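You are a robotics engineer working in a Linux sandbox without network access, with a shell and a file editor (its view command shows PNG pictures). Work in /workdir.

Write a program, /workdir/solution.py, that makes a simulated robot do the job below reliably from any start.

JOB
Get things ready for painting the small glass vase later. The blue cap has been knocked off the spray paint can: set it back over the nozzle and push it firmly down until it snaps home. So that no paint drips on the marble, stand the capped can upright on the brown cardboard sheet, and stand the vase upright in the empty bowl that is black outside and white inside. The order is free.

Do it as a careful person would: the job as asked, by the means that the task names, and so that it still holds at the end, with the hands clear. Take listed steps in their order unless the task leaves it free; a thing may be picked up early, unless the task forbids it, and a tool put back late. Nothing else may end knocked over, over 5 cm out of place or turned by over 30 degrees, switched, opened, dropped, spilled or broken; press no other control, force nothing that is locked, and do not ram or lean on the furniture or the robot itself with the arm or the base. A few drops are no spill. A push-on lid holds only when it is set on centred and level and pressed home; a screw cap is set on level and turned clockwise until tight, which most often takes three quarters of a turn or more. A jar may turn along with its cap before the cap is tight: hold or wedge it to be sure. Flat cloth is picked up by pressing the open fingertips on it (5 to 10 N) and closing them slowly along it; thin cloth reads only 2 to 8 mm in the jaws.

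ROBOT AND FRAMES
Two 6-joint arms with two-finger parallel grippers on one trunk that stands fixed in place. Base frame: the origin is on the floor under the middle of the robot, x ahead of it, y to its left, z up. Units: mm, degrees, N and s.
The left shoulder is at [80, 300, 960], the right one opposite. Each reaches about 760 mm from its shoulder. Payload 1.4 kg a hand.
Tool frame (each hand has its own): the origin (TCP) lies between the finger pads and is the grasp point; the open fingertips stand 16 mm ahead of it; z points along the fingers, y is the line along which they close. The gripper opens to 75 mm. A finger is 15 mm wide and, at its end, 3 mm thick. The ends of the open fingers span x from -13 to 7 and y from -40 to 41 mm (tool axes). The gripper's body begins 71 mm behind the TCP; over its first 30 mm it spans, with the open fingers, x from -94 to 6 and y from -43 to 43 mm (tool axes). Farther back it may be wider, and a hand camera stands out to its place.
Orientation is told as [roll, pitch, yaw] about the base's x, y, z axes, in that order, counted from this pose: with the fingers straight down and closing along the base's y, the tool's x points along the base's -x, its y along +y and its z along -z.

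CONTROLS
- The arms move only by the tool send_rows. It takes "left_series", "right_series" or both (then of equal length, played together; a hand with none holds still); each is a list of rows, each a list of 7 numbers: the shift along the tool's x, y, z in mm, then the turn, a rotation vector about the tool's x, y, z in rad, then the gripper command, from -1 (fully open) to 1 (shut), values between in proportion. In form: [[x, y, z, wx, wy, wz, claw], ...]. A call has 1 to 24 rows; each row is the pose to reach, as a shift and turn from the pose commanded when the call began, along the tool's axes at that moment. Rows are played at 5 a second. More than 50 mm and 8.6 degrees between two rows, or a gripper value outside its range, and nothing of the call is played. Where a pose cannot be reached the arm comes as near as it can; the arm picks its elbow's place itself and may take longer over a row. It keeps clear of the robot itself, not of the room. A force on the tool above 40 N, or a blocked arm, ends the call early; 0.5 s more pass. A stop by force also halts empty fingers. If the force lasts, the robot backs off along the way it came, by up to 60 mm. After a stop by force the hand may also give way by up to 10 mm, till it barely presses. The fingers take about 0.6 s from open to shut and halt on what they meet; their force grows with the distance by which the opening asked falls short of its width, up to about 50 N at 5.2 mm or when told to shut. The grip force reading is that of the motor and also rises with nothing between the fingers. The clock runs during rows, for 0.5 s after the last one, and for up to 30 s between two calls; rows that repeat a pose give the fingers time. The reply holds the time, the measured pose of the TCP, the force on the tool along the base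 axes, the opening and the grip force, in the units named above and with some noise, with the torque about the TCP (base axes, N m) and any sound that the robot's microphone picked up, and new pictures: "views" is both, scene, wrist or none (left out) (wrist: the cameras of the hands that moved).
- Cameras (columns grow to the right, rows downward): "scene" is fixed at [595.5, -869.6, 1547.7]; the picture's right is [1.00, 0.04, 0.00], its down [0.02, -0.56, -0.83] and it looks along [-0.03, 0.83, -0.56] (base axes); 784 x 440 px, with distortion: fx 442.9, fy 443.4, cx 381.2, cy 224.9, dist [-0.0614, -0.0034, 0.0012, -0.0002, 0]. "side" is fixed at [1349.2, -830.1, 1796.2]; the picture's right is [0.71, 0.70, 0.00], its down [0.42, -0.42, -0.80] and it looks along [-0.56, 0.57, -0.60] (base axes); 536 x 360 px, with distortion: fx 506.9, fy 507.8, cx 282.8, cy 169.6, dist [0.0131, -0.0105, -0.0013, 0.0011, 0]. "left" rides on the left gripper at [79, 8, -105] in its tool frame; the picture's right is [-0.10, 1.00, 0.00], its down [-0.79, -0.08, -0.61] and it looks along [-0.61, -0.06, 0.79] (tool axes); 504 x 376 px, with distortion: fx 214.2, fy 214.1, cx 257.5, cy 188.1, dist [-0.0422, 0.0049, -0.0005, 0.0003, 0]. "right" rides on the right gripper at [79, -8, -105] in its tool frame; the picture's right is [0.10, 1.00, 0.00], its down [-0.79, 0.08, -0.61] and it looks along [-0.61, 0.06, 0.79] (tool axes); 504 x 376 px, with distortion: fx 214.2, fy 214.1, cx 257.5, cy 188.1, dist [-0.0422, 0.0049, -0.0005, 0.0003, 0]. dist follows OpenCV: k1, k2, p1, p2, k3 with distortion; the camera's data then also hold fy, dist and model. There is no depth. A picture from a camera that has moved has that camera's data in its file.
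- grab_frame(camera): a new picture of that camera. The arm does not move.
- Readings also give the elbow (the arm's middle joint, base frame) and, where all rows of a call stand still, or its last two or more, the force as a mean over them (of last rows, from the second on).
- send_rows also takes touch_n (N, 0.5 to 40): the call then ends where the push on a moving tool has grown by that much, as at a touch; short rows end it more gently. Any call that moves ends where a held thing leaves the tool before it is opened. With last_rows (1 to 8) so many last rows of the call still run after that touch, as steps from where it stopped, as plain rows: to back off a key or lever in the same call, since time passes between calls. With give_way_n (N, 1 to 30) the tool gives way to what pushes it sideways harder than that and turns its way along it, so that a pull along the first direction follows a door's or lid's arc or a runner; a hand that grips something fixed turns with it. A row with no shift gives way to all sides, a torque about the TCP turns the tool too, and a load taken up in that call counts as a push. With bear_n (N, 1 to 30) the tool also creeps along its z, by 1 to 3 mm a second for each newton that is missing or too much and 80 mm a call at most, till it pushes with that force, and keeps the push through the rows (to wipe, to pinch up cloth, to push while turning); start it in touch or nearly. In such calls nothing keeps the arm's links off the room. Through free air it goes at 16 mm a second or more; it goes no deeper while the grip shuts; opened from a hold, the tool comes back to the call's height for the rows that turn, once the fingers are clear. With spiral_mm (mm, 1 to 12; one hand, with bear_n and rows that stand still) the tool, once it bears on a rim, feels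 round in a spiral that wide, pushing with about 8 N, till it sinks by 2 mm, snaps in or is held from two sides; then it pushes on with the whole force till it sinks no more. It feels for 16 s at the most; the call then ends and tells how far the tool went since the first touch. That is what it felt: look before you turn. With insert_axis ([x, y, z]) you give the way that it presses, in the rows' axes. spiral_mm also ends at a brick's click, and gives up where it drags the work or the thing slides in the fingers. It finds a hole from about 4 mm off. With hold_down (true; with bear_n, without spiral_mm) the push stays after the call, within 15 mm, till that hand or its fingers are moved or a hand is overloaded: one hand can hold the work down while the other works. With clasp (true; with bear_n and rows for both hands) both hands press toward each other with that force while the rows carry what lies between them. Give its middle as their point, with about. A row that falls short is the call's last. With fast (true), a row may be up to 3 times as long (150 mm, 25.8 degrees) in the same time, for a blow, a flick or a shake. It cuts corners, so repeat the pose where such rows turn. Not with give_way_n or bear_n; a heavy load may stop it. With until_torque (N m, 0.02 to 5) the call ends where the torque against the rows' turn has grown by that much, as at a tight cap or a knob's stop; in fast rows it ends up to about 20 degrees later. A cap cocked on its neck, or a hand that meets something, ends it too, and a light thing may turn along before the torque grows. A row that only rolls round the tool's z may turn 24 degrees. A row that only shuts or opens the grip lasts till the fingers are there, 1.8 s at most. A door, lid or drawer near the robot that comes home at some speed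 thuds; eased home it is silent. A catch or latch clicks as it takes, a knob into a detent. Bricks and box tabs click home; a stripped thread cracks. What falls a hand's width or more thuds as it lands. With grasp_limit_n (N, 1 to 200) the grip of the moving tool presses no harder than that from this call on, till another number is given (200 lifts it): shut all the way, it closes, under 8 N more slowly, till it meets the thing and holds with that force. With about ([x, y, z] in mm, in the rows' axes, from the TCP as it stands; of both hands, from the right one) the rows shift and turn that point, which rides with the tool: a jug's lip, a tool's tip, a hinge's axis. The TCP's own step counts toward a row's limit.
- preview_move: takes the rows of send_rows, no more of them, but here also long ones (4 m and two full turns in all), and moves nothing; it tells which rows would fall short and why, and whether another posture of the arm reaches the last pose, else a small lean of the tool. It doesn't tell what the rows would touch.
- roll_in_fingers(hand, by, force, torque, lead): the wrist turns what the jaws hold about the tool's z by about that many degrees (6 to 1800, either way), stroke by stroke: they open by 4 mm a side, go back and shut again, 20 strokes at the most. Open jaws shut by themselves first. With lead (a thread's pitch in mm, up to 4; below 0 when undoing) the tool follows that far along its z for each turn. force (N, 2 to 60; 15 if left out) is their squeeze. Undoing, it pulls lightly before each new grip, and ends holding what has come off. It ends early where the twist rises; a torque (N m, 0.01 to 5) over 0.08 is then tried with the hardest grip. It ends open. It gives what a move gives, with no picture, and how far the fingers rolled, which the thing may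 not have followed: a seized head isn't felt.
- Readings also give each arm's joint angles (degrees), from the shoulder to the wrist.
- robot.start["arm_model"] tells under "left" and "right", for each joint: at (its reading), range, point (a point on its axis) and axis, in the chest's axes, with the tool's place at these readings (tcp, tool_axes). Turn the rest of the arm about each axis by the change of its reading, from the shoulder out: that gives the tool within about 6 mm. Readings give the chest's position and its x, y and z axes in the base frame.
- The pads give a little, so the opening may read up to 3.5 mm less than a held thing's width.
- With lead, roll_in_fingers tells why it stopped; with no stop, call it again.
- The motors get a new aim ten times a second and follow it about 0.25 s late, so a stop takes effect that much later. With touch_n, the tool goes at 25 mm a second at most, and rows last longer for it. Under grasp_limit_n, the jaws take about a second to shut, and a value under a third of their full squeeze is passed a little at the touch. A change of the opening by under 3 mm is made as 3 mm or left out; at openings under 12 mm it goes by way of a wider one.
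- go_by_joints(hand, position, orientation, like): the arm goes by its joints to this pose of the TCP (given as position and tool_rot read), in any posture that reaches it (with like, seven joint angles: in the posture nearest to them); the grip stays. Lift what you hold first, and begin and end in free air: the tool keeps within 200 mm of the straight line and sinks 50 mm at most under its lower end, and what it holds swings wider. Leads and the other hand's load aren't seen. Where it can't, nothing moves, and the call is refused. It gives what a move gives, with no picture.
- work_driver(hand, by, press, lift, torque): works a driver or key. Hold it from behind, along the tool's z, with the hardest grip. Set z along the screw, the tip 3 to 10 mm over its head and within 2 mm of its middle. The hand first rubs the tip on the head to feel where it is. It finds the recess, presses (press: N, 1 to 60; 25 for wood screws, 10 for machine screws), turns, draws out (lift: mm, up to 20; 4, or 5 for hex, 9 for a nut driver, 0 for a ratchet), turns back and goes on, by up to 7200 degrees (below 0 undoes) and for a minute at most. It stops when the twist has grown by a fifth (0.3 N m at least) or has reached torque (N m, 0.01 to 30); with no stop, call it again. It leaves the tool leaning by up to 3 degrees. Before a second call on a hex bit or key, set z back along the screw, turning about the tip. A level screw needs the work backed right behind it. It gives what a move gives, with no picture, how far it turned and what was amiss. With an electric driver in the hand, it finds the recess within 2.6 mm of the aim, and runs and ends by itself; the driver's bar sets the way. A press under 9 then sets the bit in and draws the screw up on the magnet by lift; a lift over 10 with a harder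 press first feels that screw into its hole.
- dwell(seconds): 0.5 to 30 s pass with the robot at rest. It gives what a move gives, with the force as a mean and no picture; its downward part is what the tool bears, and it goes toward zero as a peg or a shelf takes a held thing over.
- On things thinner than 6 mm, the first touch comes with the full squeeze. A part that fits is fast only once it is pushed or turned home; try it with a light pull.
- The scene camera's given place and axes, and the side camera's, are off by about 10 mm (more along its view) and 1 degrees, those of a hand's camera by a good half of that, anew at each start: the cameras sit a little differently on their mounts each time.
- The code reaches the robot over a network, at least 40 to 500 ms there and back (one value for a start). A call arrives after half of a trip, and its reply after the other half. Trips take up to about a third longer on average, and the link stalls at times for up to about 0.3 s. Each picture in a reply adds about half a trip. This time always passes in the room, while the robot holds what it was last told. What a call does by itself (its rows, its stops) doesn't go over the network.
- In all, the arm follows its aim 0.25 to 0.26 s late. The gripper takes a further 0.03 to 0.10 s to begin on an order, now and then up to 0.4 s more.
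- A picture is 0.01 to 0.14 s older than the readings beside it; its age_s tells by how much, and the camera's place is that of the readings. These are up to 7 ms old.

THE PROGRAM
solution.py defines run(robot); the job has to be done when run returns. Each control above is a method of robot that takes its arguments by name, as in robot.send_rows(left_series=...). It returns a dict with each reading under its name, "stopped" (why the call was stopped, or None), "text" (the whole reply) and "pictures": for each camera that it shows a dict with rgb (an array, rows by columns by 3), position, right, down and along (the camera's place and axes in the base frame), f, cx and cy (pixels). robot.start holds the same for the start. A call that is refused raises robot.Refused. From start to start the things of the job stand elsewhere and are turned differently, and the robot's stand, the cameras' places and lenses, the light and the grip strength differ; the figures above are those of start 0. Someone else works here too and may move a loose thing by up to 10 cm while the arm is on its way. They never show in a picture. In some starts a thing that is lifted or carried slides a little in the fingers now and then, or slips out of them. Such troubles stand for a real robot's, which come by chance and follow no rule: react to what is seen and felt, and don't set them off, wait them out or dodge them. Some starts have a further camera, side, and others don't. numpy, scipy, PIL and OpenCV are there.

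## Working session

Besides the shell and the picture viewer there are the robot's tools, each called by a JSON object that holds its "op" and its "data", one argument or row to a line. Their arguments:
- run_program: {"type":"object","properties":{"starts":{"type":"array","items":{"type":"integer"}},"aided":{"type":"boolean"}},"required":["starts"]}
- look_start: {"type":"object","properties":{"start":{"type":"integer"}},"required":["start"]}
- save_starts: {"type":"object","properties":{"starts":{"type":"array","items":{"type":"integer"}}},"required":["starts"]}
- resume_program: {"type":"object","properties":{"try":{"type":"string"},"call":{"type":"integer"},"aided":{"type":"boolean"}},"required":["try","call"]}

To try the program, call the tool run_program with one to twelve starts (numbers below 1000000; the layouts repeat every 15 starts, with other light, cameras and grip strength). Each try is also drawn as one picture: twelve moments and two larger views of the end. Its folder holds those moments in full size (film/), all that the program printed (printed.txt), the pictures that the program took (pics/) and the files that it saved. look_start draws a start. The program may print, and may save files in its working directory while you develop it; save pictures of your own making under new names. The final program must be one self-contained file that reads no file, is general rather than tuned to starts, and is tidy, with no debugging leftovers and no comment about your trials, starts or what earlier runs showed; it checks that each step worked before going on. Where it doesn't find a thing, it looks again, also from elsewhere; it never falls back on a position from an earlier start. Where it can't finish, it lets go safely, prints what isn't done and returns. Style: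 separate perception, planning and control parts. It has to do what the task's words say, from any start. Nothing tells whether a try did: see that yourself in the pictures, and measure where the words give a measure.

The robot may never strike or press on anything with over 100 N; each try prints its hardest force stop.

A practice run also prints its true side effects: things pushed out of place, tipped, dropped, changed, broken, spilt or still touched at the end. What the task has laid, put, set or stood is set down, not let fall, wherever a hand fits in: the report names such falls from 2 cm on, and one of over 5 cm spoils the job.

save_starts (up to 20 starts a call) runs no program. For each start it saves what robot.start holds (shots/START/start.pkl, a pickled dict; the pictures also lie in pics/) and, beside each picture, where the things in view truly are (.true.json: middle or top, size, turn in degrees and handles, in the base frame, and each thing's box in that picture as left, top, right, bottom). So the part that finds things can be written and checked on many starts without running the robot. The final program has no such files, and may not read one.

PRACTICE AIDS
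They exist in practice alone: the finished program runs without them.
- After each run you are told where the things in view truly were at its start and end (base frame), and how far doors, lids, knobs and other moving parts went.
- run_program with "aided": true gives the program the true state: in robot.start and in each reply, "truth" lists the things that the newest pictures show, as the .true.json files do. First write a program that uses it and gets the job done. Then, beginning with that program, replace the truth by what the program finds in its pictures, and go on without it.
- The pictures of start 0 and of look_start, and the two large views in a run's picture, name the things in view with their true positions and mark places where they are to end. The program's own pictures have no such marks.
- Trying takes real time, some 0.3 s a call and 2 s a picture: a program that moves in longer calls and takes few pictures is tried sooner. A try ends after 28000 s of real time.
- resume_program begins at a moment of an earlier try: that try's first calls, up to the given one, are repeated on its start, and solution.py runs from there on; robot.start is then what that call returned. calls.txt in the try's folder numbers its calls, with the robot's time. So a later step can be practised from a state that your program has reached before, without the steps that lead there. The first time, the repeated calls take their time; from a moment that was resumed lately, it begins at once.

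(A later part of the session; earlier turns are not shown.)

```bash
cd /workdir/dev; cat p1_see.py
```

```text
# ======================================================================================
# Perception: pictures, shapes, and fitting the one to the other
# ======================================================================================

BLUE, BRIGHT, DARK, BROWN, ANY = range(5)  # what lies on the inner side of an edge
COLOUR_MIX = np.array([[-3, 0, 3], [1, 1, 1], [-1, -1, -1], [2.5, 2, -3], [0, 0, 0]]) / 3


def sample(image, uv):
    """Interpolated values of an image at an array of pixel positions."""
    flat = uv.reshape(-1, 2).astype(np.float32)
    padded = np.concatenate([flat, np.zeros((-len(flat) % 1024 + 1024, 2), np.float32)])
    values = cv2.remap(image, padded.reshape(-1, 1024, 2), None, cv2.INTER_LINEAR,
                       borderMode=cv2.BORDER_REPLICATE)
    return values.reshape(len(padded), -1)[:len(flat)].reshape(uv.shape[:-1] + image.shape[2:])


class View:
    """A picture with its lens and the pose of its camera (axes: right, down, along)."""

    def __init__(self, camera, picture, read=None):
        self.camera = camera
        self.rgb = np.asarray(picture["rgb"], np.float32)
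        self.size = np.array(self.rgb.shape[1::-1])
        self.focal = np.array([picture["f"], picture.get("fy", picture["f"])])
        self.centre = np.array([picture["cx"], picture["cy"]])
        self.lens = np.array(picture.get("dist", np.zeros(5)), float)
        axes = np.array([picture["right"], picture["down"], picture["along"]], float).T
        self.stated = Pose(np.array(picture["position"], float), turn(turn_of(axes)))
        self.pose = self.stated
        self.read = read  # a hand camera's tool pose, as the arm read it
        self.gripper = None  # inverse depth of the hand's own gripper in its picture

    def project(self, points, pose=None):
        eye, axes = pose or self.pose
        local = (points - eye) @ axes
        depth = np.maximum(local[..., 2], 1e-3)
        x, y = np.clip(local[..., 0] / depth, -2, 2), np.clip(local[..., 1] / depth, -2, 2)
        k1, k2, p1, p2, k3 = self.lens
        r2 = x * x + y * y
        radial = 1 + r2 * (k1 + r2 * (k2 + r2 * k3))
        bent = [x * radial + 2 * p1 * x * y + p2 * (r2 + 2 * x * x),
                y * radial + 2 * p2 * x * y + p1 * (r2 + 2 * y * y)]
        return np.stack(bent, -1) * self.focal + self.centre

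    def shows(self, points, uv):
        """Which points are inside the picture and not behind the hand's own gripper."""
        inside = ((uv > 3) & (uv < self.size - 4)).all(-1)
        if self.gripper is None:
            return inside
        return inside & ((points - self.pose.p) @ self.pose.R[:, 2] * sample(self.gripper, uv) < 1)

    def pixels_per_mm(self, point):
        return self.focal[0] / max((point - self.pose.p) @ self.pose.R[:, 2], 80.0)

    @cached_property
    def colours(self):
        """For each colour an image that steps by about 1 at its edges, and where it shows."""
        r, g, b = np.moveaxis(cv2.GaussianBlur(self.rgb, (0, 0), 0.8), -1, 0)
        cool = (b - r) / (b + r + 20)
        pale = np.minimum(np.minimum(r, g), b)
        brown = (np.clip((-cool - 0.03) / 0.08, 0, 1) * np.clip((cool + 0.36) / 0.06, 0, 1)
                 * np.clip((g - 65) / 25, 0, 1) * (g > 0.7 * r))
        return {BLUE: (cool / 0.2, cool > 0.13),
                BRIGHT: (np.log(pale + 15) / 0.6, (pale > 70) & (abs(cool) < 0.16)),
                BROWN: (brown, brown > 0.5)}

    def grain(self, blur):
        """The direction of lines at each pixel, as cosine and sine of twice their normal's angle."""
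        smooth = cv2.GaussianBlur(self.rgb, (0, 0), 0.6)
        gx, gy = (cv2.Scharr(smooth, -1, *order) / 32 for order in ((1, 0), (0, 1)))
        xx, yy, xy = (cv2.GaussianBlur(v.mean(-1), (0, 0), 0.7) for v in (gx * gx, gy * gy, gx * gy))
        direction = np.stack([xx - yy, 2 * xy], -1) / (xx + yy + 6)[..., None]
        return cv2.GaussianBlur(direction, (0, 0), blur)


class Lathe:
    """The edges that a round thing shows: side outlines, and circles about its z axis."""

    SIDE, CORNER, PAINT, RIM = range(4)

    def __init__(self, spacing):
        self.spacing, self.rows = spacing, []

    def side(self, z0, r0, z1, r1, colour):
        slope = np.arctan2(r0 - r1, z1 - z0)
        count = max(1, round(np.hypot(z1 - z0, r1 - r0) / self.spacing))
        for t in (np.arange(count) + 0.5) / count:
            for sign in (-1, 1):
                self.rows.append((self.SIDE, z0 + t * (z1 - z0), r0 + t * (r1 - r0), sign,
                                  slope, slope, slope, colour))
        return self

    def circle(self, kind, z, r, outward, colour, below=0.0, above=0.0):
        """`outward`, `below` and `above`: slopes of the edge's outer side and of the walls there."""
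        count = round(2 * np.pi * r / self.spacing)
        for angle in (np.arange(count) + 0.5) / count * 2 * np.pi:
            self.rows.append((kind, z, r, angle, below, above, outward, colour))
        return self

    def body(self, profile, colour, foot=True, top=True):
        """The outline of a profile of (height, radius) pairs, with or without its two ends."""
        z, r = np.array(profile, float).T
        slopes = np.arctan2(-np.diff(r), np.diff(z))
        slopes = np.r_[-np.pi / 2 if foot else slopes[0], slopes, np.pi / 2 if top else slopes[-1]]
        for i, (below, above) in enumerate(zip(slopes, slopes[1:])):
            if above > below:
                self.circle(self.CORNER, z[i], r[i], (below + above) / 2, colour, below, above)
            if i:
                self.side(z[i - 1], r[i - 1], z[i], r[i], colour)
        return self

    def band(self, z0, z1, r, colour):
        self.circle(self.PAINT, z0, r, -np.pi / 2, colour).circle(self.PAINT, z1, r, np.pi / 2, colour)
        return self.side(z0 + 1, r, z1 - 1, r, colour)

    @cached_property
    def columns(self):
        return np.array(self.rows).T

    @cached_property
    def colour(self):
        return self.columns[7].astype(int)

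    def outline(self, eye):
        """Points, tangents, outward directions and visibility of the edges, for one or many eyes."""
        kind, z, r, angle, below, above, outward, _ = self.columns
        distance, height = np.hypot(eye[..., :1], eye[..., 1:2]) + 1e-6, eye[..., 2:] - z
        is_side = kind == self.SIDE
        grazing = (r - np.tan(below * is_side) * height) / distance
        angle = np.where(is_side, angle * np.arccos(np.clip(grazing, -1, 1)), angle)
        across, length = distance * np.cos(angle) - r, np.hypot(distance, height)
        lower, upper = ((np.cos(s) * across + np.sin(s) * height) / length for s in (below, above))
        seen = np.select([is_side, kind == self.CORNER, kind == self.PAINT],
                         [abs(grazing) < 1, lower * upper < 0, lower > 0.12], True)
        angle = angle + np.arctan2(eye[..., 1:2], eye[..., :1])
        radial = np.stack([np.cos(angle), np.sin(angle), np.zeros_like(angle)], -1)
        upward = UP * np.cos(below)[:, None] - radial * np.sin(below)[:, None]
        return (radial * r[:, None] + UP * z[:, None],
                np.where(is_side[:, None], upward, np.cross(UP, radial)),
                radial * np.cos(outward)[:, None] + UP * np.sin(outward)[:, None], seen)


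class Pinched:
    """The edges of a shape that is pressed narrower along its y axis."""

    def __init__(self, shape, share):
        self.shape, self.scale, self.colour = shape, np.array([1, share, 1]), shape.colour

    def outline(self, eye):
        points, tangents, outward, seen = self.shape.outline(eye / self.scale)
        return points * self.scale, tangents * self.scale, outward / self.scale, seen


class Wire:
    """The edges of a thing whose outline is a fixed set of lines, with its outside to their right."""

    def __init__(self, lines, eye, colour, spacing):
        points, tangents = [], []
        for line in map(np.array, lines):
            for a, b in zip(line, line[1:]):
                count = max(1, int(np.linalg.norm(b - a) / spacing))
                points += [a + (b - a) * (k + 0.5) / count for k in range(count)]
                tangents += [b - a] * count
        self.points, self.tangents = np.array(points), np.array(tangents)
        self.outward = np.cross(self.points - eye, self.tangents)
        self.colour = np.full(len(points), colour)

    def outline(self, eye):
        return self.points, self.tangents, self.outward, np.ones(len(self.points), bool)


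Thing = namedtuple("Thing", "name radius height colour anchors coarse fine")

CAN_RADIUS, CAN_BANDS = 32.87, ((7.9, 25.0), (128.5, 148.1))
CAP_SEAT = 155.5  # height of the cap's edge on the can
BOWL_FLOOR = 8.0
CAP_PROFILE = ((0, 33.75), (42.5, 32.55), (46.2, 30.4))
VASE_PROFILE = ((0, 21), (10, 31.5), (33, 34.7), (58, 26), (78, 13.9), (105, 14.8), (116, 18.9))
BOWL_RIM = (68.0, 73.9)
SHEET_SIZE = np.array([360.0, 300.0, 3.5])
COUNTER_HEIGHT = 910.0


def can_edges(spacing, label=False):
    shape = Lathe(spacing)
    for band in CAN_BANDS:
        shape.band(*band, CAN_RADIUS, BLUE)
    if label:
        shape.side(CAN_BANDS[0][1] + 3, CAN_RADIUS, CAN_BANDS[1][0] - 3, CAN_RADIUS, ANY)
    return shape


def capped_edges(spacing, label=False):
    profile = np.array(CAP_PROFILE) + (CAP_SEAT, 0)
    shape = can_edges(spacing, label).circle(Lathe.PAINT, *profile[0], -np.pi / 2, BLUE)
    return shape.body(profile, BLUE, foot=False)


def vase_edges(spacing, foot=True):
    shape = Lathe(spacing).body(VASE_PROFILE[0 if foot else 2:], ANY, foot, top=False)
    return shape.circle(Lathe.RIM, *VASE_PROFILE[-1], 0, ANY)


def sheet_edges(spacing):
    corners = np.array([(1, 1), (-1, 1), (-1, -1), (1, -1), (1, 1)]) * SHEET_SIZE[:2] / 2
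    return Wire([np.c_[corners, np.full(5, SHEET_SIZE[2])]], 1e4 * UP, BROWN, spacing)


def finger_lines(hand, opening):
    """The outline of the fingers and of the slide in front of them, in the tool frame."""
    finger = [(-37.3, 1.2, -22.8), (-5.5, -0.2, 13), (7.3, 0.5, 15.2), (7.3, 2.9, 12.1), (7.3, 7.2, -13.3)]
    shift = np.array([0, opening / 2, 0])
    plain = (np.array(finger + [(7.3, 24.9, -55.3), (7.3, 25.1, -63), (-18.5, 25.1, -63)]) + shift) @ MIRROR
    sliding = np.array(finger + [(6.9, 23.2, -51.1), (5.2, 24.5, -71)])[::-1] + shift
    slide = np.array([(7.4, -3, -65.1), (7.4, -25, -65.1)]) + shift
    lines = [plain, sliding, slide]
    return lines if hand == "left" else [line[::-1] @ MIRROR for line in lines]


CAN = Thing("can", 33, 192, BLUE, (16, 138), can_edges(8), can_edges(2, label=True))
CAP = Thing("cap", 34, 46, BLUE, (23,), *(Lathe(s).body(CAP_PROFILE, BLUE) for s in (7, 2)))
CAPPED = Thing("capped can", 34, 201.7, BLUE, (16, 138, 180), capped_edges(8), capped_edges(2, label=True))
BOWL = Thing("bowl", 75, 68, BRIGHT, (68,),
             *(Lathe(s).circle(Lathe.RIM, *BOWL_RIM, 0, BRIGHT) for s in (12, 4)))
VASE = Thing("vase", 35, 116, ANY, (), vase_edges(6), vase_edges(3))
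SHEET = Thing("sheet", 180, 4, BROWN, (), sheet_edges(25), sheet_edges(8))

Fit = namedtuple("Fit", "pose support points pixels normals weights")


def edge_normals(view, points, tangents, outward):
    """Unit normals, in the picture, of edges given in space; they point away from the thing."""
    normal = np.cross(points - view.pose.p, tangents)
    normal = normal * np.sign((normal * outward).sum(-1, keepdims=True))
    return unit(normal @ view.pose.R[:, :2])


def nearest_edges(view, uv, normals, colour, scatter):
    """How far along each normal the likeliest edge lies, and how strong it is."""
    span = 2.5 * scatter + 2
    steps = np.arange(-span, span + 0.01, 0.5)
    line, sideways = uv[:, None] + steps[:, None] * normals[:, None], normals[:, None, ::-1] * [1, -1]
    profile = sum(sample(view.rgb, line + k * sideways) for k in (-0.7, 0, 0.7)) / 3
    drop = -2 * gaussian_filter1d(profile, 1.4, axis=1, order=1, mode="nearest")
    drop = np.where((colour == ANY)[:, None], np.sqrt((drop ** 2).mean(-1)),
                    (drop * COLOUR_MIX[colour][:, None]).sum(-1))
    before, here, after = drop[:, :-2], drop[:, 1:-1], drop[:, 2:]
    merit = here * ((here > before) & (here >= after) & (here > 0))
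    merit *= np.exp(-0.5 * (steps[1:-1] / (1.5 * scatter)) ** 2)
    pick = np.arange(len(uv)), merit.argmax(1)
    bend = np.minimum(before[pick] - 2 * here[pick] + after[pick], -1e-6)
    offset = steps[1:-1][pick[1]] + np.clip(0.25 * (before[pick] - after[pick]) / bend, -0.5, 0.5)
    return offset, np.where(merit[pick] > 0, here[pick], 0)


def fit_pose(view, shape, guess, shift, tilt, pivot=np.zeros(3), scatters=(3, 2, 1.5, 1, 0.7, 0.7),
             start=None):
    """Move a shape till its edges lie on the picture's.

    `shift` (mm) and `tilt` (degrees, about `pivot`) tell how well `guess` is known. The support of
    the result is the share of the edges in view that were found.
    """
    prior = np.diag(np.r_[np.broadcast_to(shift, 3), np.radians(np.broadcast_to(tilt, 3))] ** -2.0)
    p, R = start or guess
    for scatter in scatters:
        local, tangents, outward, seen = shape.outline((view.pose.p - p) @ R)
        points = local @ R.T + p
        uv = view.project(points)
        shown = seen & view.shows(points, uv)
        if shown.sum() < max(10, 0.3 * seen.sum()):
            return None
        points, uv = points[shown], uv[shown]
        normals = edge_normals(view, points, tangents[shown] @ R.T, outward[shown] @ R.T)
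        offset, strength = nearest_edges(view, uv, normals, shape.colour[shown], scatter)
        centre = p + R @ pivot
        by_shift = np.stack([((view.project(points + 0.1 * e) - uv) * normals).sum(-1) / 0.1
                             for e in np.eye(3)], -1)
        jacobian = np.c_[by_shift, np.cross(points - centre, by_shift)]
        strayed = np.r_[centre - guess.p - guess.R @ pivot, turn_of(R @ guess.R.T)]
        miss = offset
        for _ in range(3):
            weights = strength ** 2 / (strength ** 2 + 36) / (1 + (miss / scatter) ** 2) ** 2
            weighted = jacobian.T * weights / max(scatter, 1) ** 2
            step = np.linalg.solve(weighted @ jacobian + prior, weighted @ offset - prior @ strayed)
            miss = offset - jacobian @ step
        R = turn(step[3:]) @ R
        p = centre + step[:3] - R @ pivot
    found = (abs(miss) < 1) & (strength > 4)
    return Fit(Pose(p, R), found.mean(), local[shown][found],
               (uv + offset[:, None] * normals)[found], normals[found], weights[found])


def outline_scores(view, shape, places, step, axes=np.eye(3)):
    """How well the picture shows a shape's outline at each place: about 0 for not, up to 1."""
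    colour = shape.colour[0]
    blur = max(0.5, 0.5 * step * view.pixels_per_mm(places.mean(0)))
    image = view.grain(blur) if colour == ANY else view.colours[colour][0]
    scores = []
    for chunk in np.array_split(places, 1 + len(places) // 1500):
        local, tangents, outward, seen = shape.outline((view.pose.p - chunk) @ axes)
        points = local @ axes.T + chunk[:, None]
        uv = view.project(points)
        normals = edge_normals(view, points, tangents @ axes.T, outward @ axes.T)
        if colour == ANY:
            nx, ny = np.moveaxis(normals, -1, 0)
            match = (sample(image, uv) * np.stack([nx * nx - ny * ny, 2 * nx * ny], -1)).sum(-1)
        else:
            across = (1.2 + blur) * normals
            match = np.clip(sample(image, uv - across) - sample(image, uv + across), -1, 1)
        shown = seen & view.shows(points, uv)
        scores.append((match * shown).sum(-1) / np.maximum(shown.sum(-1), 0.7 * seen.sum(-1) + 1))
    return np.concatenate(scores)


def lattice(low, high, step, heights):
    """Places `step` apart between two corners (x, y), at each of the heights."""
    xs, ys = (np.arange(a, b + step / 2, step) for a, b in zip(low, high))
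    return np.stack(np.meshgrid(xs, ys, heights, indexing="ij"), -1).reshape(-1, 3)


def peaks(places, scores, count, apart):
    """Indices of the best places, no two of them closer than `apart`."""
    scores, best = scores.copy(), []
    while len(best) < count and scores.max() > 0:
        best.append(scores.argmax())
        scores[np.linalg.norm(places - places[best[-1]], axis=1) < apart] = 0
    return best


def find_coloured(view, thing, low, high, level, doubt):
    """The best fit of an upright can, cap or bowl in an area, or None.

    `doubt` is how many degrees the camera's pose may be off.
    """
    middle = np.r_[(np.array(low) + high) / 2, level]
    slack = np.radians(doubt) * np.linalg.norm(middle - view.pose.p)
    heights = level + np.linspace(-1, 1, 1 + 2 * int(slack / 12 + 0.3))[::-1] * slack * (slack > 8.4)
    step = np.clip(2.5 / view.pixels_per_mm(middle), 4, 7)
    places = lattice(low, high, step, heights)
    mask = view.colours[thing.colour][1].astype(np.float32)
    front = unit((view.pose.p - places) * [1, 1, 0]) * thing.radius * (thing is not BOWL)
    places = places[np.any([sample(mask, view.project(places + front + z * UP)) > 0.5
                            for z in thing.anchors], axis=0)]
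    if not len(places):
        return None
    scores = outline_scores(view, thing.coarse, places, step)
    fits = [fit_pose(view, thing.fine, standing(*places[i]), (15, 15, 2 + slack / 2), 0.3 + doubt / 2,
                     pivot=UP * thing.height / 2)
            for i in peaks(places, scores, 4, 15) if scores[i] > 0.4]
    best = max(filter(None, fits), key=lambda fit: fit.support, default=None)
    return best if best and best.support > 0.55 else None


def find_glass(views, shape, low, high, level, others):
    """The free place in an area where the views together best show the vase, and its mean score."""
    def total(places, step):
        return sum(outline_scores(view, shape, places, step) for view in views) / len(views)

    places = lattice(low, high, 5, [level])
    for thing, place in others.items():
        places = places[gap(places.T, place) > thing.radius + 20]
    best = peaks(places, total(places, 5), 3, 25) or [0]
    near = np.concatenate([lattice(places[i, :2] - 7, places[i, :2] + 7, 1, [level]) for i in best])
    scores = total(near, 1)
    return near[scores.argmax()], scores.max()


def match_glass(view, expected, doubts, pivot=0, tilts=(0,)):
    """The likeliest pose of the vase near an expected one, and its score.

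    `doubts` (mm) are along the line of sight, across it and upward. It may also have swung by one
    of the `tilts`, to or from the camera, about the point at height `pivot`.
    """
    ahead = unit((expected.p - view.pose.p) * [1, 1, 0])
    aside = np.cross(UP, ahead)
    shares = box((-1.6, 1.6, 13), (-1.6, 1.6, 1 + 2 * round(1.6 * doubts[1])), (-1.6, 1.6, 9))
    options = []
    for tilt in tilts:
        axes = turn(np.radians(tilt) * aside) @ expected.R
        places = expected.p + pivot * (expected.R - axes)[:, 2] + shares * doubts @ np.array([ahead, aside, UP])
        scores = outline_scores(view, VASE.fine, places, 1, axes)
        odds = scores - 0.03 * ((shares ** 2).sum(-1) + (tilt / 6) ** 2)
        best = odds.argmax()
        options.append((odds[best], Pose(places[best], axes), scores[best]))
    return max(options, key=lambda option: option[0])[1:]


def find_sheet(views, low, high, level):
    """The cardboard's pose, with its x axis along the long side, or None."""
    places = lattice(low, high, 10, [level])
    inner = lattice((-100, -100), (100, 100), 50, [0])
    share = [sample(view.colours[BROWN][0], view.project(places[:, None] + inner)).mean(-1)
             for view in views]
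    places = places[np.max(share, axis=0) > 0.7]
    if not len(places):
        return None
    turns = [euler("z", angle) for angle in range(0, 180, 4)]
    scores = np.array([sum(outline_scores(view, SHEET.coarse, places, 10, axes) for view in views)
                       for axes in turns])
    which, where = np.unravel_index(scores.argmax(), scores.shape)
    guess = Pose(places[where], turns[which])
    fits = [fit_pose(view, SHEET.fine, guess, (10, 10, 2), (0.4, 0.4, 3)) for view in views]
    best = max(filter(None, fits), key=lambda fit: len(fit.points), default=None)
    return best.pose if best and best.support > 0.4 else None


def find_mount(view, hand, opening):
    """A hand camera's true pose in the tool frame, from the fingers in its picture, or None."""
    stated = view.pose = relative(view.read, view.stated)
    fingers = Wire(finger_lines(hand, opening), stated.p, DARK, 2.5)
    fits = [fit_pose(view, fingers, standing(0, 0, 0), 10, 0.6, stated.p, (12, 8, 6, 4, 3, 2, 1.5, 1, 1),
                     start=standing(*(depth * stated.R[:, 2]))) for depth in (-12, 0, 12)]
    best = max(filter(None, fits), key=lambda fit: fit.support, default=None)
    return relative(best.pose, stated) if best and best.support > 0.75 else None


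def gripper_mask(view, hand, mount, opening):
    """For each pixel of a hand's picture, the inverse of the depth beyond which its gripper hides things."""
    mask = np.zeros(view.rgb.shape[:2], np.float32)
    body = np.array([(7, -45, -65), (7, 45, -65), (7, 45, -100), (-90, 45, -100), (-90, -45, -100),
                     (7, -45, -100)], float)
    for part, depth in zip(finger_lines(hand, opening)[:2] + [body], (150, 150, 70)):
        corners = np.round(view.project(part, mount)).astype(np.int32)
        cv2.fillConvexPoly(mask, cv2.convexHull(corners), 1 / depth)
    return cv2.dilate(mask, np.ones((5, 5), np.uint8))
```

```bash
cd /workdir/dev; cat p2_cal.py p2_scene.py p3_plan.py
```

```text
# ======================================================================================
# Perception: the scene as a whole
# ======================================================================================

Sighting = namedtuple("Sighting", "view thing fit")
Calibration = namedtuple("Calibration", "errors level places")

LANDMARKS = (CAN, CAP, BOWL)
ARM_DOUBT = np.array([0.6, 0.6, 0.6, 2.5, 2.5, 2.5, 12, 5, 4])  # joints (degrees), base (mm)
FIXED_DOUBT = np.array([10, 10, 10, 1, 1, 1.0])  # a fixed camera's place (mm) and axes (degrees)


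def camera_pose(view, errors, mounts):
    """The true pose of the camera that took a view, given the errors of arms and fixed cameras."""
    error = errors[view.camera]
    if view.camera in HANDS:
        return compose(LINKAGE[view.camera].true_pose(view.read, error), mounts[view.camera])
    return Pose(view.stated.p + error[:3], turn(np.radians(error[3:])) @ view.stated.R)


def agreeing(sightings):
    """Of the sightings of one thing, the best supported group that puts it in about one place."""
    groups = [[b for b in sightings if gap(a.fit.pose.p, b.fit.pose.p) < 70] for a in sightings]
    return max(groups, key=lambda group: sum(s.fit.support ** 3 for s in group), default=[])


def calibrate(sightings, cameras, mounts):
    """Find the errors of arms and cameras that make all views agree on where the landmarks stand."""
    doubts = [ARM_DOUBT if camera in HANDS else FIXED_DOUBT for camera in cameras]
    cuts = np.cumsum([len(d) for d in doubts] + [1])
    groups = {thing: agreeing([s for s in sightings if s.thing is thing]) for thing in LANDMARKS}
    things = [thing for thing in groups if groups[thing]]
    kept = [s for thing in things for s in groups[thing]]
    first = np.r_[np.zeros(cuts[-2]), COUNTER_HEIGHT,
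                  np.ravel([np.median([s.fit.pose.p[:2] for s in groups[t]], axis=0) for t in things])]
    doubt = np.concatenate(doubts + [[5], np.full(2 * len(things), 300)])

    def unpack(x):
        *errors, (level,), places = np.split(x, cuts)
        return Calibration(dict(zip(cameras, errors)), level,
                           {t: np.r_[xy, level] for t, xy in zip(things, places.reshape(-1, 2))})

    def misses(x):
        errors, _, places = unpack(x)
        poses = {id(s.view): s.view for s in kept}
        poses = {key: camera_pose(view, errors, mounts) for key, view in poses.items()}
        return [((view.project(fit.points + places[thing], poses[id(view)]) - fit.pixels)
                 * fit.normals).sum(-1) for view, thing, fit in kept]

    def residuals(x):
        return np.concatenate([m * 7 / np.sqrt(len(m)) for m in misses(x)] + [(x - first) / doubt])

    x = first
    while kept:
        x = least_squares(residuals, x, loss="soft_l1", x_scale=doubt.clip(0, 10), ftol=1e-4).x
        spread = [np.sqrt((m ** 2).mean()) for m in misses(x)]
        if max(spread) < 1.2:
            break
        del kept[int(np.argmax(spread))]
    return unpack(x), kept


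class Scene:
    """What is known of the room: the errors of arms and cameras, and where the things stand."""

    AREA = (330, -600), (880, 450)

    def __init__(self, link):
        self.link = link
        self.fixed = [camera for camera in link.readings["pictures"] if camera not in HANDS]
        self.errors = {camera: np.zeros(9 if camera in HANDS else 6) for camera in (*HANDS, *self.fixed)}
        self.mounts, self.poses, self.level = {}, {}, COUNTER_HEIGHT

    def view(self, camera):
        view = self.link.view(camera)
        view.pose = camera_pose(view, self.errors, self.mounts)
        if camera in HANDS:
            view.gripper = gripper_mask(view, camera, self.mounts[camera], self.link.opening(camera))
        return view

    def learn_mount(self, hand):
        """Find how a hand's camera sits; tells whether the fingers showed well enough."""
        view = self.link.view(hand)
        mount = find_mount(view, hand, self.link.opening(hand))
        self.mounts[hand] = mount or relative(view.read, view.stated)
        return mount is not None

    def calibrate(self, views):
        sightings = [Sighting(view, thing, fit) for view in views for thing in LANDMARKS
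                     if (fit := find_coloured(view, thing, *self.AREA, COUNTER_HEIGHT,
                                              5 if view.camera in HANDS else 1.5))]
        (errors, self.level, places), _ = calibrate(sightings, list(self.errors), self.mounts)
        self.errors.update(errors)
        self.poses = {thing: standing(*place) for thing, place in places.items()}
        for view in views:
            view.pose = camera_pose(view, self.errors, self.mounts)

    def search(self, thing, views):
        """Look for a thing all over the counter; tells whether it was found."""
        if thing is SHEET:
            pose = find_sheet(views, *self.AREA, self.level)
        elif thing is VASE:
            place, score = find_glass(views, VASE.coarse, *self.AREA, self.level, self.others(VASE))
            pose = standing(*place) if score > 0.25 else None
        else:
            group = agreeing([Sighting(view, thing, fit) for view in views
                              if (fit := find_coloured(view, thing, *self.AREA, self.level, 1))])
            pose = standing(*np.median([s.fit.pose.p for s in group], axis=0)) if group else None
        self.poses.pop(thing, None)
        if pose:
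            self.poses[thing] = pose
        return pose is not None

    def sight(self, thing, view, within=130):
        """Where one picture shows a thing, near its last place, or None."""
        last = self.poses[thing]
        area = last.p[:2] - within, last.p[:2] + within, last.p[2]
        if thing is SHEET:
            return find_sheet([view], *area)
        if thing is VASE:
            pose, score = match_glass(view, last, (10, 10, 4))
            rival, better = find_glass([view], VASE.fine, *area, self.others(VASE))
            return pose if score > 0.3 and (better < score + 0.07 or gap(rival, pose.p) < 15) else None
        fit = find_coloured(view, thing, *area, 0.7)
        return fit and upright(fit.pose, thing.height / 2)

    def spot(self, thing, view, within=130):
        """Find a thing again near its last place; gives how far it has moved, or None."""
        last, pose = self.poses[thing], self.sight(thing, view, within)
        self.poses[thing] = pose or last
        return pose and gap(pose.p, last.p)

    def others(self, *things):
        """The things that stand up from the counter, apart from the named ones."""
        return {thing: pose.p for thing, pose in self.poses.items() if thing not in (SHEET, *things)}

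    def in_hand(self, thing, view, expected, height):
        """The pose of a held thing, which may have slid from the expected one, or None."""
        if thing is VASE:
            pose, score = match_glass(view, expected, (3, 1, 5), height, range(-12, 13, 2))
            return pose if score > 0.3 else None
        shapes = [thing.fine]
        if thing is CAP:
            shapes.append(Pinched(CAP.fine, (self.link.opening(view.camera) + 0.8) / (2 * CAP.radius - 2)))
        fits = [fit_pose(view, shape, expected, 8, 5, height * UP, (5, 4, 3, 2, 1.5, 1, 0.7, 0.7),
                         start=shifted(expected, -slid * UP)) for shape in shapes for slid in (0, 8, 16)]
        best = max(filter(None, fits), key=lambda fit: fit.support, default=None)
        return best.pose if best and best.support > 0.5 else None

    def cap_on_can(self, view):
        """Whether the picture shows the cap sitting about level and centred on the can."""
        if self.spot(CAN, view, 40) is None:
            return False
        seat = shifted(self.poses[CAN], CAP_SEAT * UP)
        fit = fit_pose(view, CAP.fine, seat, 5, 5, 23 * UP, (5, 4, 3, 2, 1.5, 1, 0.7, 0.7))
        return bool(fit and fit.support > 0.6 and np.linalg.norm(fit.pose.p - seat.p) < 8 and lean(fit.pose) < 10)

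    def join_cap(self):
        self.poses.pop(CAP)
        self.poses[CAPPED] = self.poses.pop(CAN)

    def part_cap(self):
        self.poses[CAN] = self.poses.pop(CAPPED)
        self.poses[CAP] = shifted(self.poses[CAN], CAP_SEAT * UP)

    def vase_in_bowl(self, views):
        """Whether the views show the vase standing upright in the bowl."""
        floor = self.poses[BOWL].p + BOWL_FLOOR * UP
        place, score = find_glass(views, vase_edges(3, foot=False), floor[:2] - 20, floor[:2] + 20, floor[2], {})
        if score > 0.25:
            self.poses[VASE] = standing(*place)
        return score > 0.25


# ======================================================================================
# Planning: which hand, from where, and by which route
# ======================================================================================

Grip = namedtuple("Grip", "height depth pitches force openings weight run_in")
Way = namedtuple("Way", "hand pitch azimuth")

# depth: how far the grasp point goes past the thing's axis
# run_in: the stops of the approach, as distances behind and above the grasp
GRIPS = {
    CAN: Grip(120, 3, (70, 75, 65, 80), 30, (60, 70), 4.0, ((190, 70), (145, 35), (100, 10), (55, 0), (0, 0))),
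    CAP: Grip(33, 6, (50, 46, 54, 58), 4, (48, 67), 0.1, ((170, 130), (130, 90), (90, 50), (55, 15), (0, 0))),
    VASE: Grip(88, -4, (79, 75, 70, 65), 15, (22, 42), 1.5, ((190, 80), (140, 45), (95, 15), (50, 3), (0, 0))),
}
GRIPS[CAPPED] = GRIPS[CAN]
CARRY_HEIGHT = 28  # of a carried thing's foot over what it passes
NOZZLE_CLEARANCE = CAN.height + 14 - CAP_SEAT  # of the cap over its seat, to pass over the nozzle
RIM_CLEARANCE = BOWL.height + 20 - BOWL_FLOOR  # of the vase over the bowl's floor, to pass over the rim
FINGERTIP = np.array([7.0, 0.0, 15.0])  # the edge that presses the cap, in the tool frame
HARDEST_PRESS = 40
EYE, GAZE = np.array([79.0, 0.0, -105.0]), np.array([-0.61, 0.0, 0.79])  # of a hand's camera

HAND_HULL = np.concatenate([
    [(x, side * y, z) for side in (-1, 1) for x, y, z in
     ((7, 40, 15), (-6, 40, 13), (7, 45, -13), (-37, 40, -23), (7, 54, -35), (7, 63, -60), (-20, 63, -60))],
    box((-94, 6, 5), (-43, 43, 4), (-71, -101, 2)),
    box((-80, -8, 3), (-36, 36, 3), (-130, -190, 3)),
    box((68, 100, 2), (-30, 30, 3), (-121, -121, 1)),
    box((30, 85, 3), (-30, 30, 3), (-95, -95, 1)),
])


def hull_of(thing, held):
    """Points on a held thing's outside, in the tool frame."""
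    rings = [thing.radius * heading(a) + z * UP for a in range(0, 360, 45) for z in (0, thing.height / 2)]
    return np.array(rings) @ held.R.T + held.p


def clearance(pose, hull, others):
    """The least distance between a hull and the things that stand about."""
    points = (hull @ pose.R.T + pose.p).T
    least = np.inf
    for thing, place in others.items():
        out = np.array([gap(points, place) - thing.radius, points[2] - place[2] - thing.height])
        least = min(least, (np.hypot(*out.clip(0)) + out.max(0).clip(max=0)).min())
    return least


def bearing(hand, place):
    return azimuth_of(place - LINKAGE[hand].base)


def nearer_hand(place):
    return min(HANDS, key=lambda hand: gap(place, LINKAGE[hand].base))


def polar(hand, radius, inward, height, pitch):
    """A pose by its distance from the shoulder and its angle towards the other arm's side."""
    azimuth = -inward if hand == "left" else inward
    return Pose(LINKAGE[hand].base * [1, 1, 0] + radius * heading(azimuth) + height * UP,
                tool_axes(azimuth, pitch))


def perch(hand, towards=None):
    """A pose above everything on the counter, facing a place or else straight ahead."""
    azimuth = 0 if towards is None else np.clip(bearing(hand, towards), -45, 45)
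    return polar(hand, 300, -azimuth if hand == "left" else azimuth, 1170, 50)


def aimed(pose, point, within):
    """The pose, dipped as far as it takes to have a point within so many degrees of the camera's gaze."""
    azimuth = azimuth_of(pose.R[:, 2])
    for pitch in np.arange(np.degrees(np.arccos(-pose.R[2, 2])), 28, -2):
        pose = Pose(pose.p, tool_axes(azimuth, pitch))
        if unit(point - pose.p - pose.R @ EYE) @ pose.R @ GAZE > np.cos(np.radians(within)):
            break
    return pose


def overlook(hand, place):
    return aimed(perch(hand, place), place, 30)


def pose_at(way, point, back=0, up=0):
    """The hand's pose behind and above a point; it rises where it cannot come farther back."""
    room = max(0, gap(point, LINKAGE[way.hand].base) - 255)
    return Pose(point - min(back, room) * heading(way.azimuth) + (up + max(0, back - room) / 2) * UP,
                tool_axes(way.azimuth, way.pitch))


def grasp_pose(way, thing, place, back=0, up=0):
    """The hand's pose on its way to a grasp; farther off it dips so as to keep the thing's foot in view."""
    grip = GRIPS[thing]
    pose = pose_at(way, place + grip.height * UP + grip.depth * heading(way.azimuth), back, up)
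    return pose if back < 90 else aimed(pose, place - thing.radius * heading(way.azimuth), 37)


def press_pose(way, top, back=0, up=0):
    return pose_at(way, top - tool_axes(way.azimuth, way.pitch) @ FINGERTIP, back, up)


def off_middle(sheet, place):
    """How far a place lies from the sheet's middle, as a share of the way to its edge."""
    return abs((place - sheet.p) @ sheet.R[:, :2] / (SHEET_SIZE[:2] / 2)).max(-1)


def in_middle(sheet, place):
    return off_middle(sheet, place) < 0.27


class Planner:
    """Chooses hands, directions and places that are in reach and keep clear of the other things."""

    def __init__(self, scene):
        self.scene = scene

    def joints(self, hand, pose):
        return LINKAGE[hand].joints_for(pose, self.scene.errors[hand])

    def slack(self, hand, pose):
        return LINKAGE[hand].slack(self.joints(hand, pose))

    def merit(self, hand, poses, thing, hull=HAND_HULL):
        """Above 0 where all poses are in reach and touch nothing but `thing`; 20 where so with ease."""
        others = self.scene.others(thing)
        return min(20, *(min(1.5 * (self.slack(hand, pose) - 3), clearance(pose, hull, others) - 4)
                         for pose in poses))

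    def best_way(self, hand, pitch, thing, place, stops):
        """The merit of the best direction from which to hold a thing at a place, and that way."""
        options = []
        for swing in (0, -12, 12, -24, 24, -36, 36):
            way = Way(hand, pitch, bearing(hand, place) + swing)
            merit = self.merit(hand, [grasp_pose(way, thing, place, *stop) for stop in stops], thing)
            options.append((merit - 0.15 * abs(swing), way))
        return max(options, key=lambda option: option[0])

    def setting(self, hand, pitch, thing, place, above):
        return self.best_way(hand, pitch, thing, place, ((0, above), (0, 0), (80, 10)))

    def grasp(self, thing, source, target, above):
        """The way to take a thing so that it can be lowered from `above` onto a target, or None."""
        grip, options = GRIPS[thing], []
        for hand in HANDS:
            for rank, pitch in enumerate(grip.pitches):
                setting, _ = self.setting(hand, pitch, thing, target, above)
                if setting > 0:
                    taking, way = self.best_way(hand, pitch, thing, source, (*grip.run_in, (0, CARRY_HEIGHT)))
                    far = gap(source, LINKAGE[hand].base) + gap(target, LINKAGE[hand].base)
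                    options += [(min(taking, setting) - 2 * rank - far / 100, way)] * int(taking > 0)
        return max(options, key=lambda option: option[0])[1] if options else None

    def is_free(self, place, thing, margin):
        return all(gap(place, other) > kind.radius + margin for kind, other in self.scene.others(thing).items())

    def stopover(self, thing, source, target, above):
        """A place on the way where one grasp can leave a thing for another, or None."""
        for share in (0.4, 0.3, 0.5, 0.2, 0.6, 0.7):
            place = np.r_[(source + share * (target - source))[:2], self.scene.level]
            if (self.is_free(place, thing, 70) and self.grasp(thing, source, place, CARRY_HEIGHT)
                    and self.grasp(thing, place, target, above)):
                return place
        return None

    def route(self, hand, start, goal, thing, hull):
        """Poses that lead from start to goal, as low and as straight as the things about allow."""
        across = unit(np.cross(goal.p - start.p, UP))
        options = []
        for rise, aside in ((None, 0), (0, 0), (0, 70), (0, -70), (50, 0), (110, 0), (170, 0)):
            poses = [goal]
            if rise is not None:
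                top = max(start.p[2], goal.p[2]) + rise
                first, last = (shifted(pose, (top - pose.p[2]) * UP) for pose in (start, goal))
                poses = [first, shifted(between(first, last, 0.5), aside * across), last, goal]
            samples = [between(a, b, t) for a, b in zip([start] + poses, poses) for t in np.linspace(0.1, 1, 10)]
            options.append((self.merit(hand, samples, thing, hull) - len(options), poses))
        poses = max(options, key=lambda option: option[0])[1]
        return [b for a, b in zip([start] + poses, poses) if np.linalg.norm(b.p - a.p) > 3 or b is goal]

    def press(self, top):
        """The steepest way of the nearer hand to press straight down on the cap's top, or None."""
        hand = nearer_hand(top)
        for pitch in range(46, 84, 3):
            way = Way(hand, pitch, bearing(hand, top))
            touch = press_pose(way, top)
            q = self.joints(hand, touch)
            pressing = q - LINKAGE[hand].give(q, FINGERTIP, HARDEST_PRESS * UP)
            if LINKAGE[hand].slack(pressing) > 4 and self.merit(hand, [touch, shifted(touch, 25 * UP)], CAPPED) > 8:
                return way
        return None

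    def can_be_capped(self, place, slack):
        over, pitch = place + (CAP_SEAT + NOZZLE_CLEARANCE) * UP, max(GRIPS[CAP].pitches)
        return any(self.slack(hand, grasp_pose(Way(hand, pitch, bearing(hand, place)), CAP, over)) > slack
                   for hand in HANDS)

    def capping_spot(self, sheet):
        """The place on the sheet, nearest its middle, where a hand can lower the cap onto the can, or None."""
        corner = SHEET_SIZE[:2] / 2 - 50
        spots = lattice(-corner, corner, 10, [SHEET_SIZE[2]]) @ sheet.R.T + sheet.p
        for spot in spots[np.argsort(off_middle(sheet, spots) + gap(spots.T, sheet.p) / 1000)]:
            if self.is_free(spot, CAN, 90) and self.can_be_capped(spot, 14):
                return spot
        return None
```

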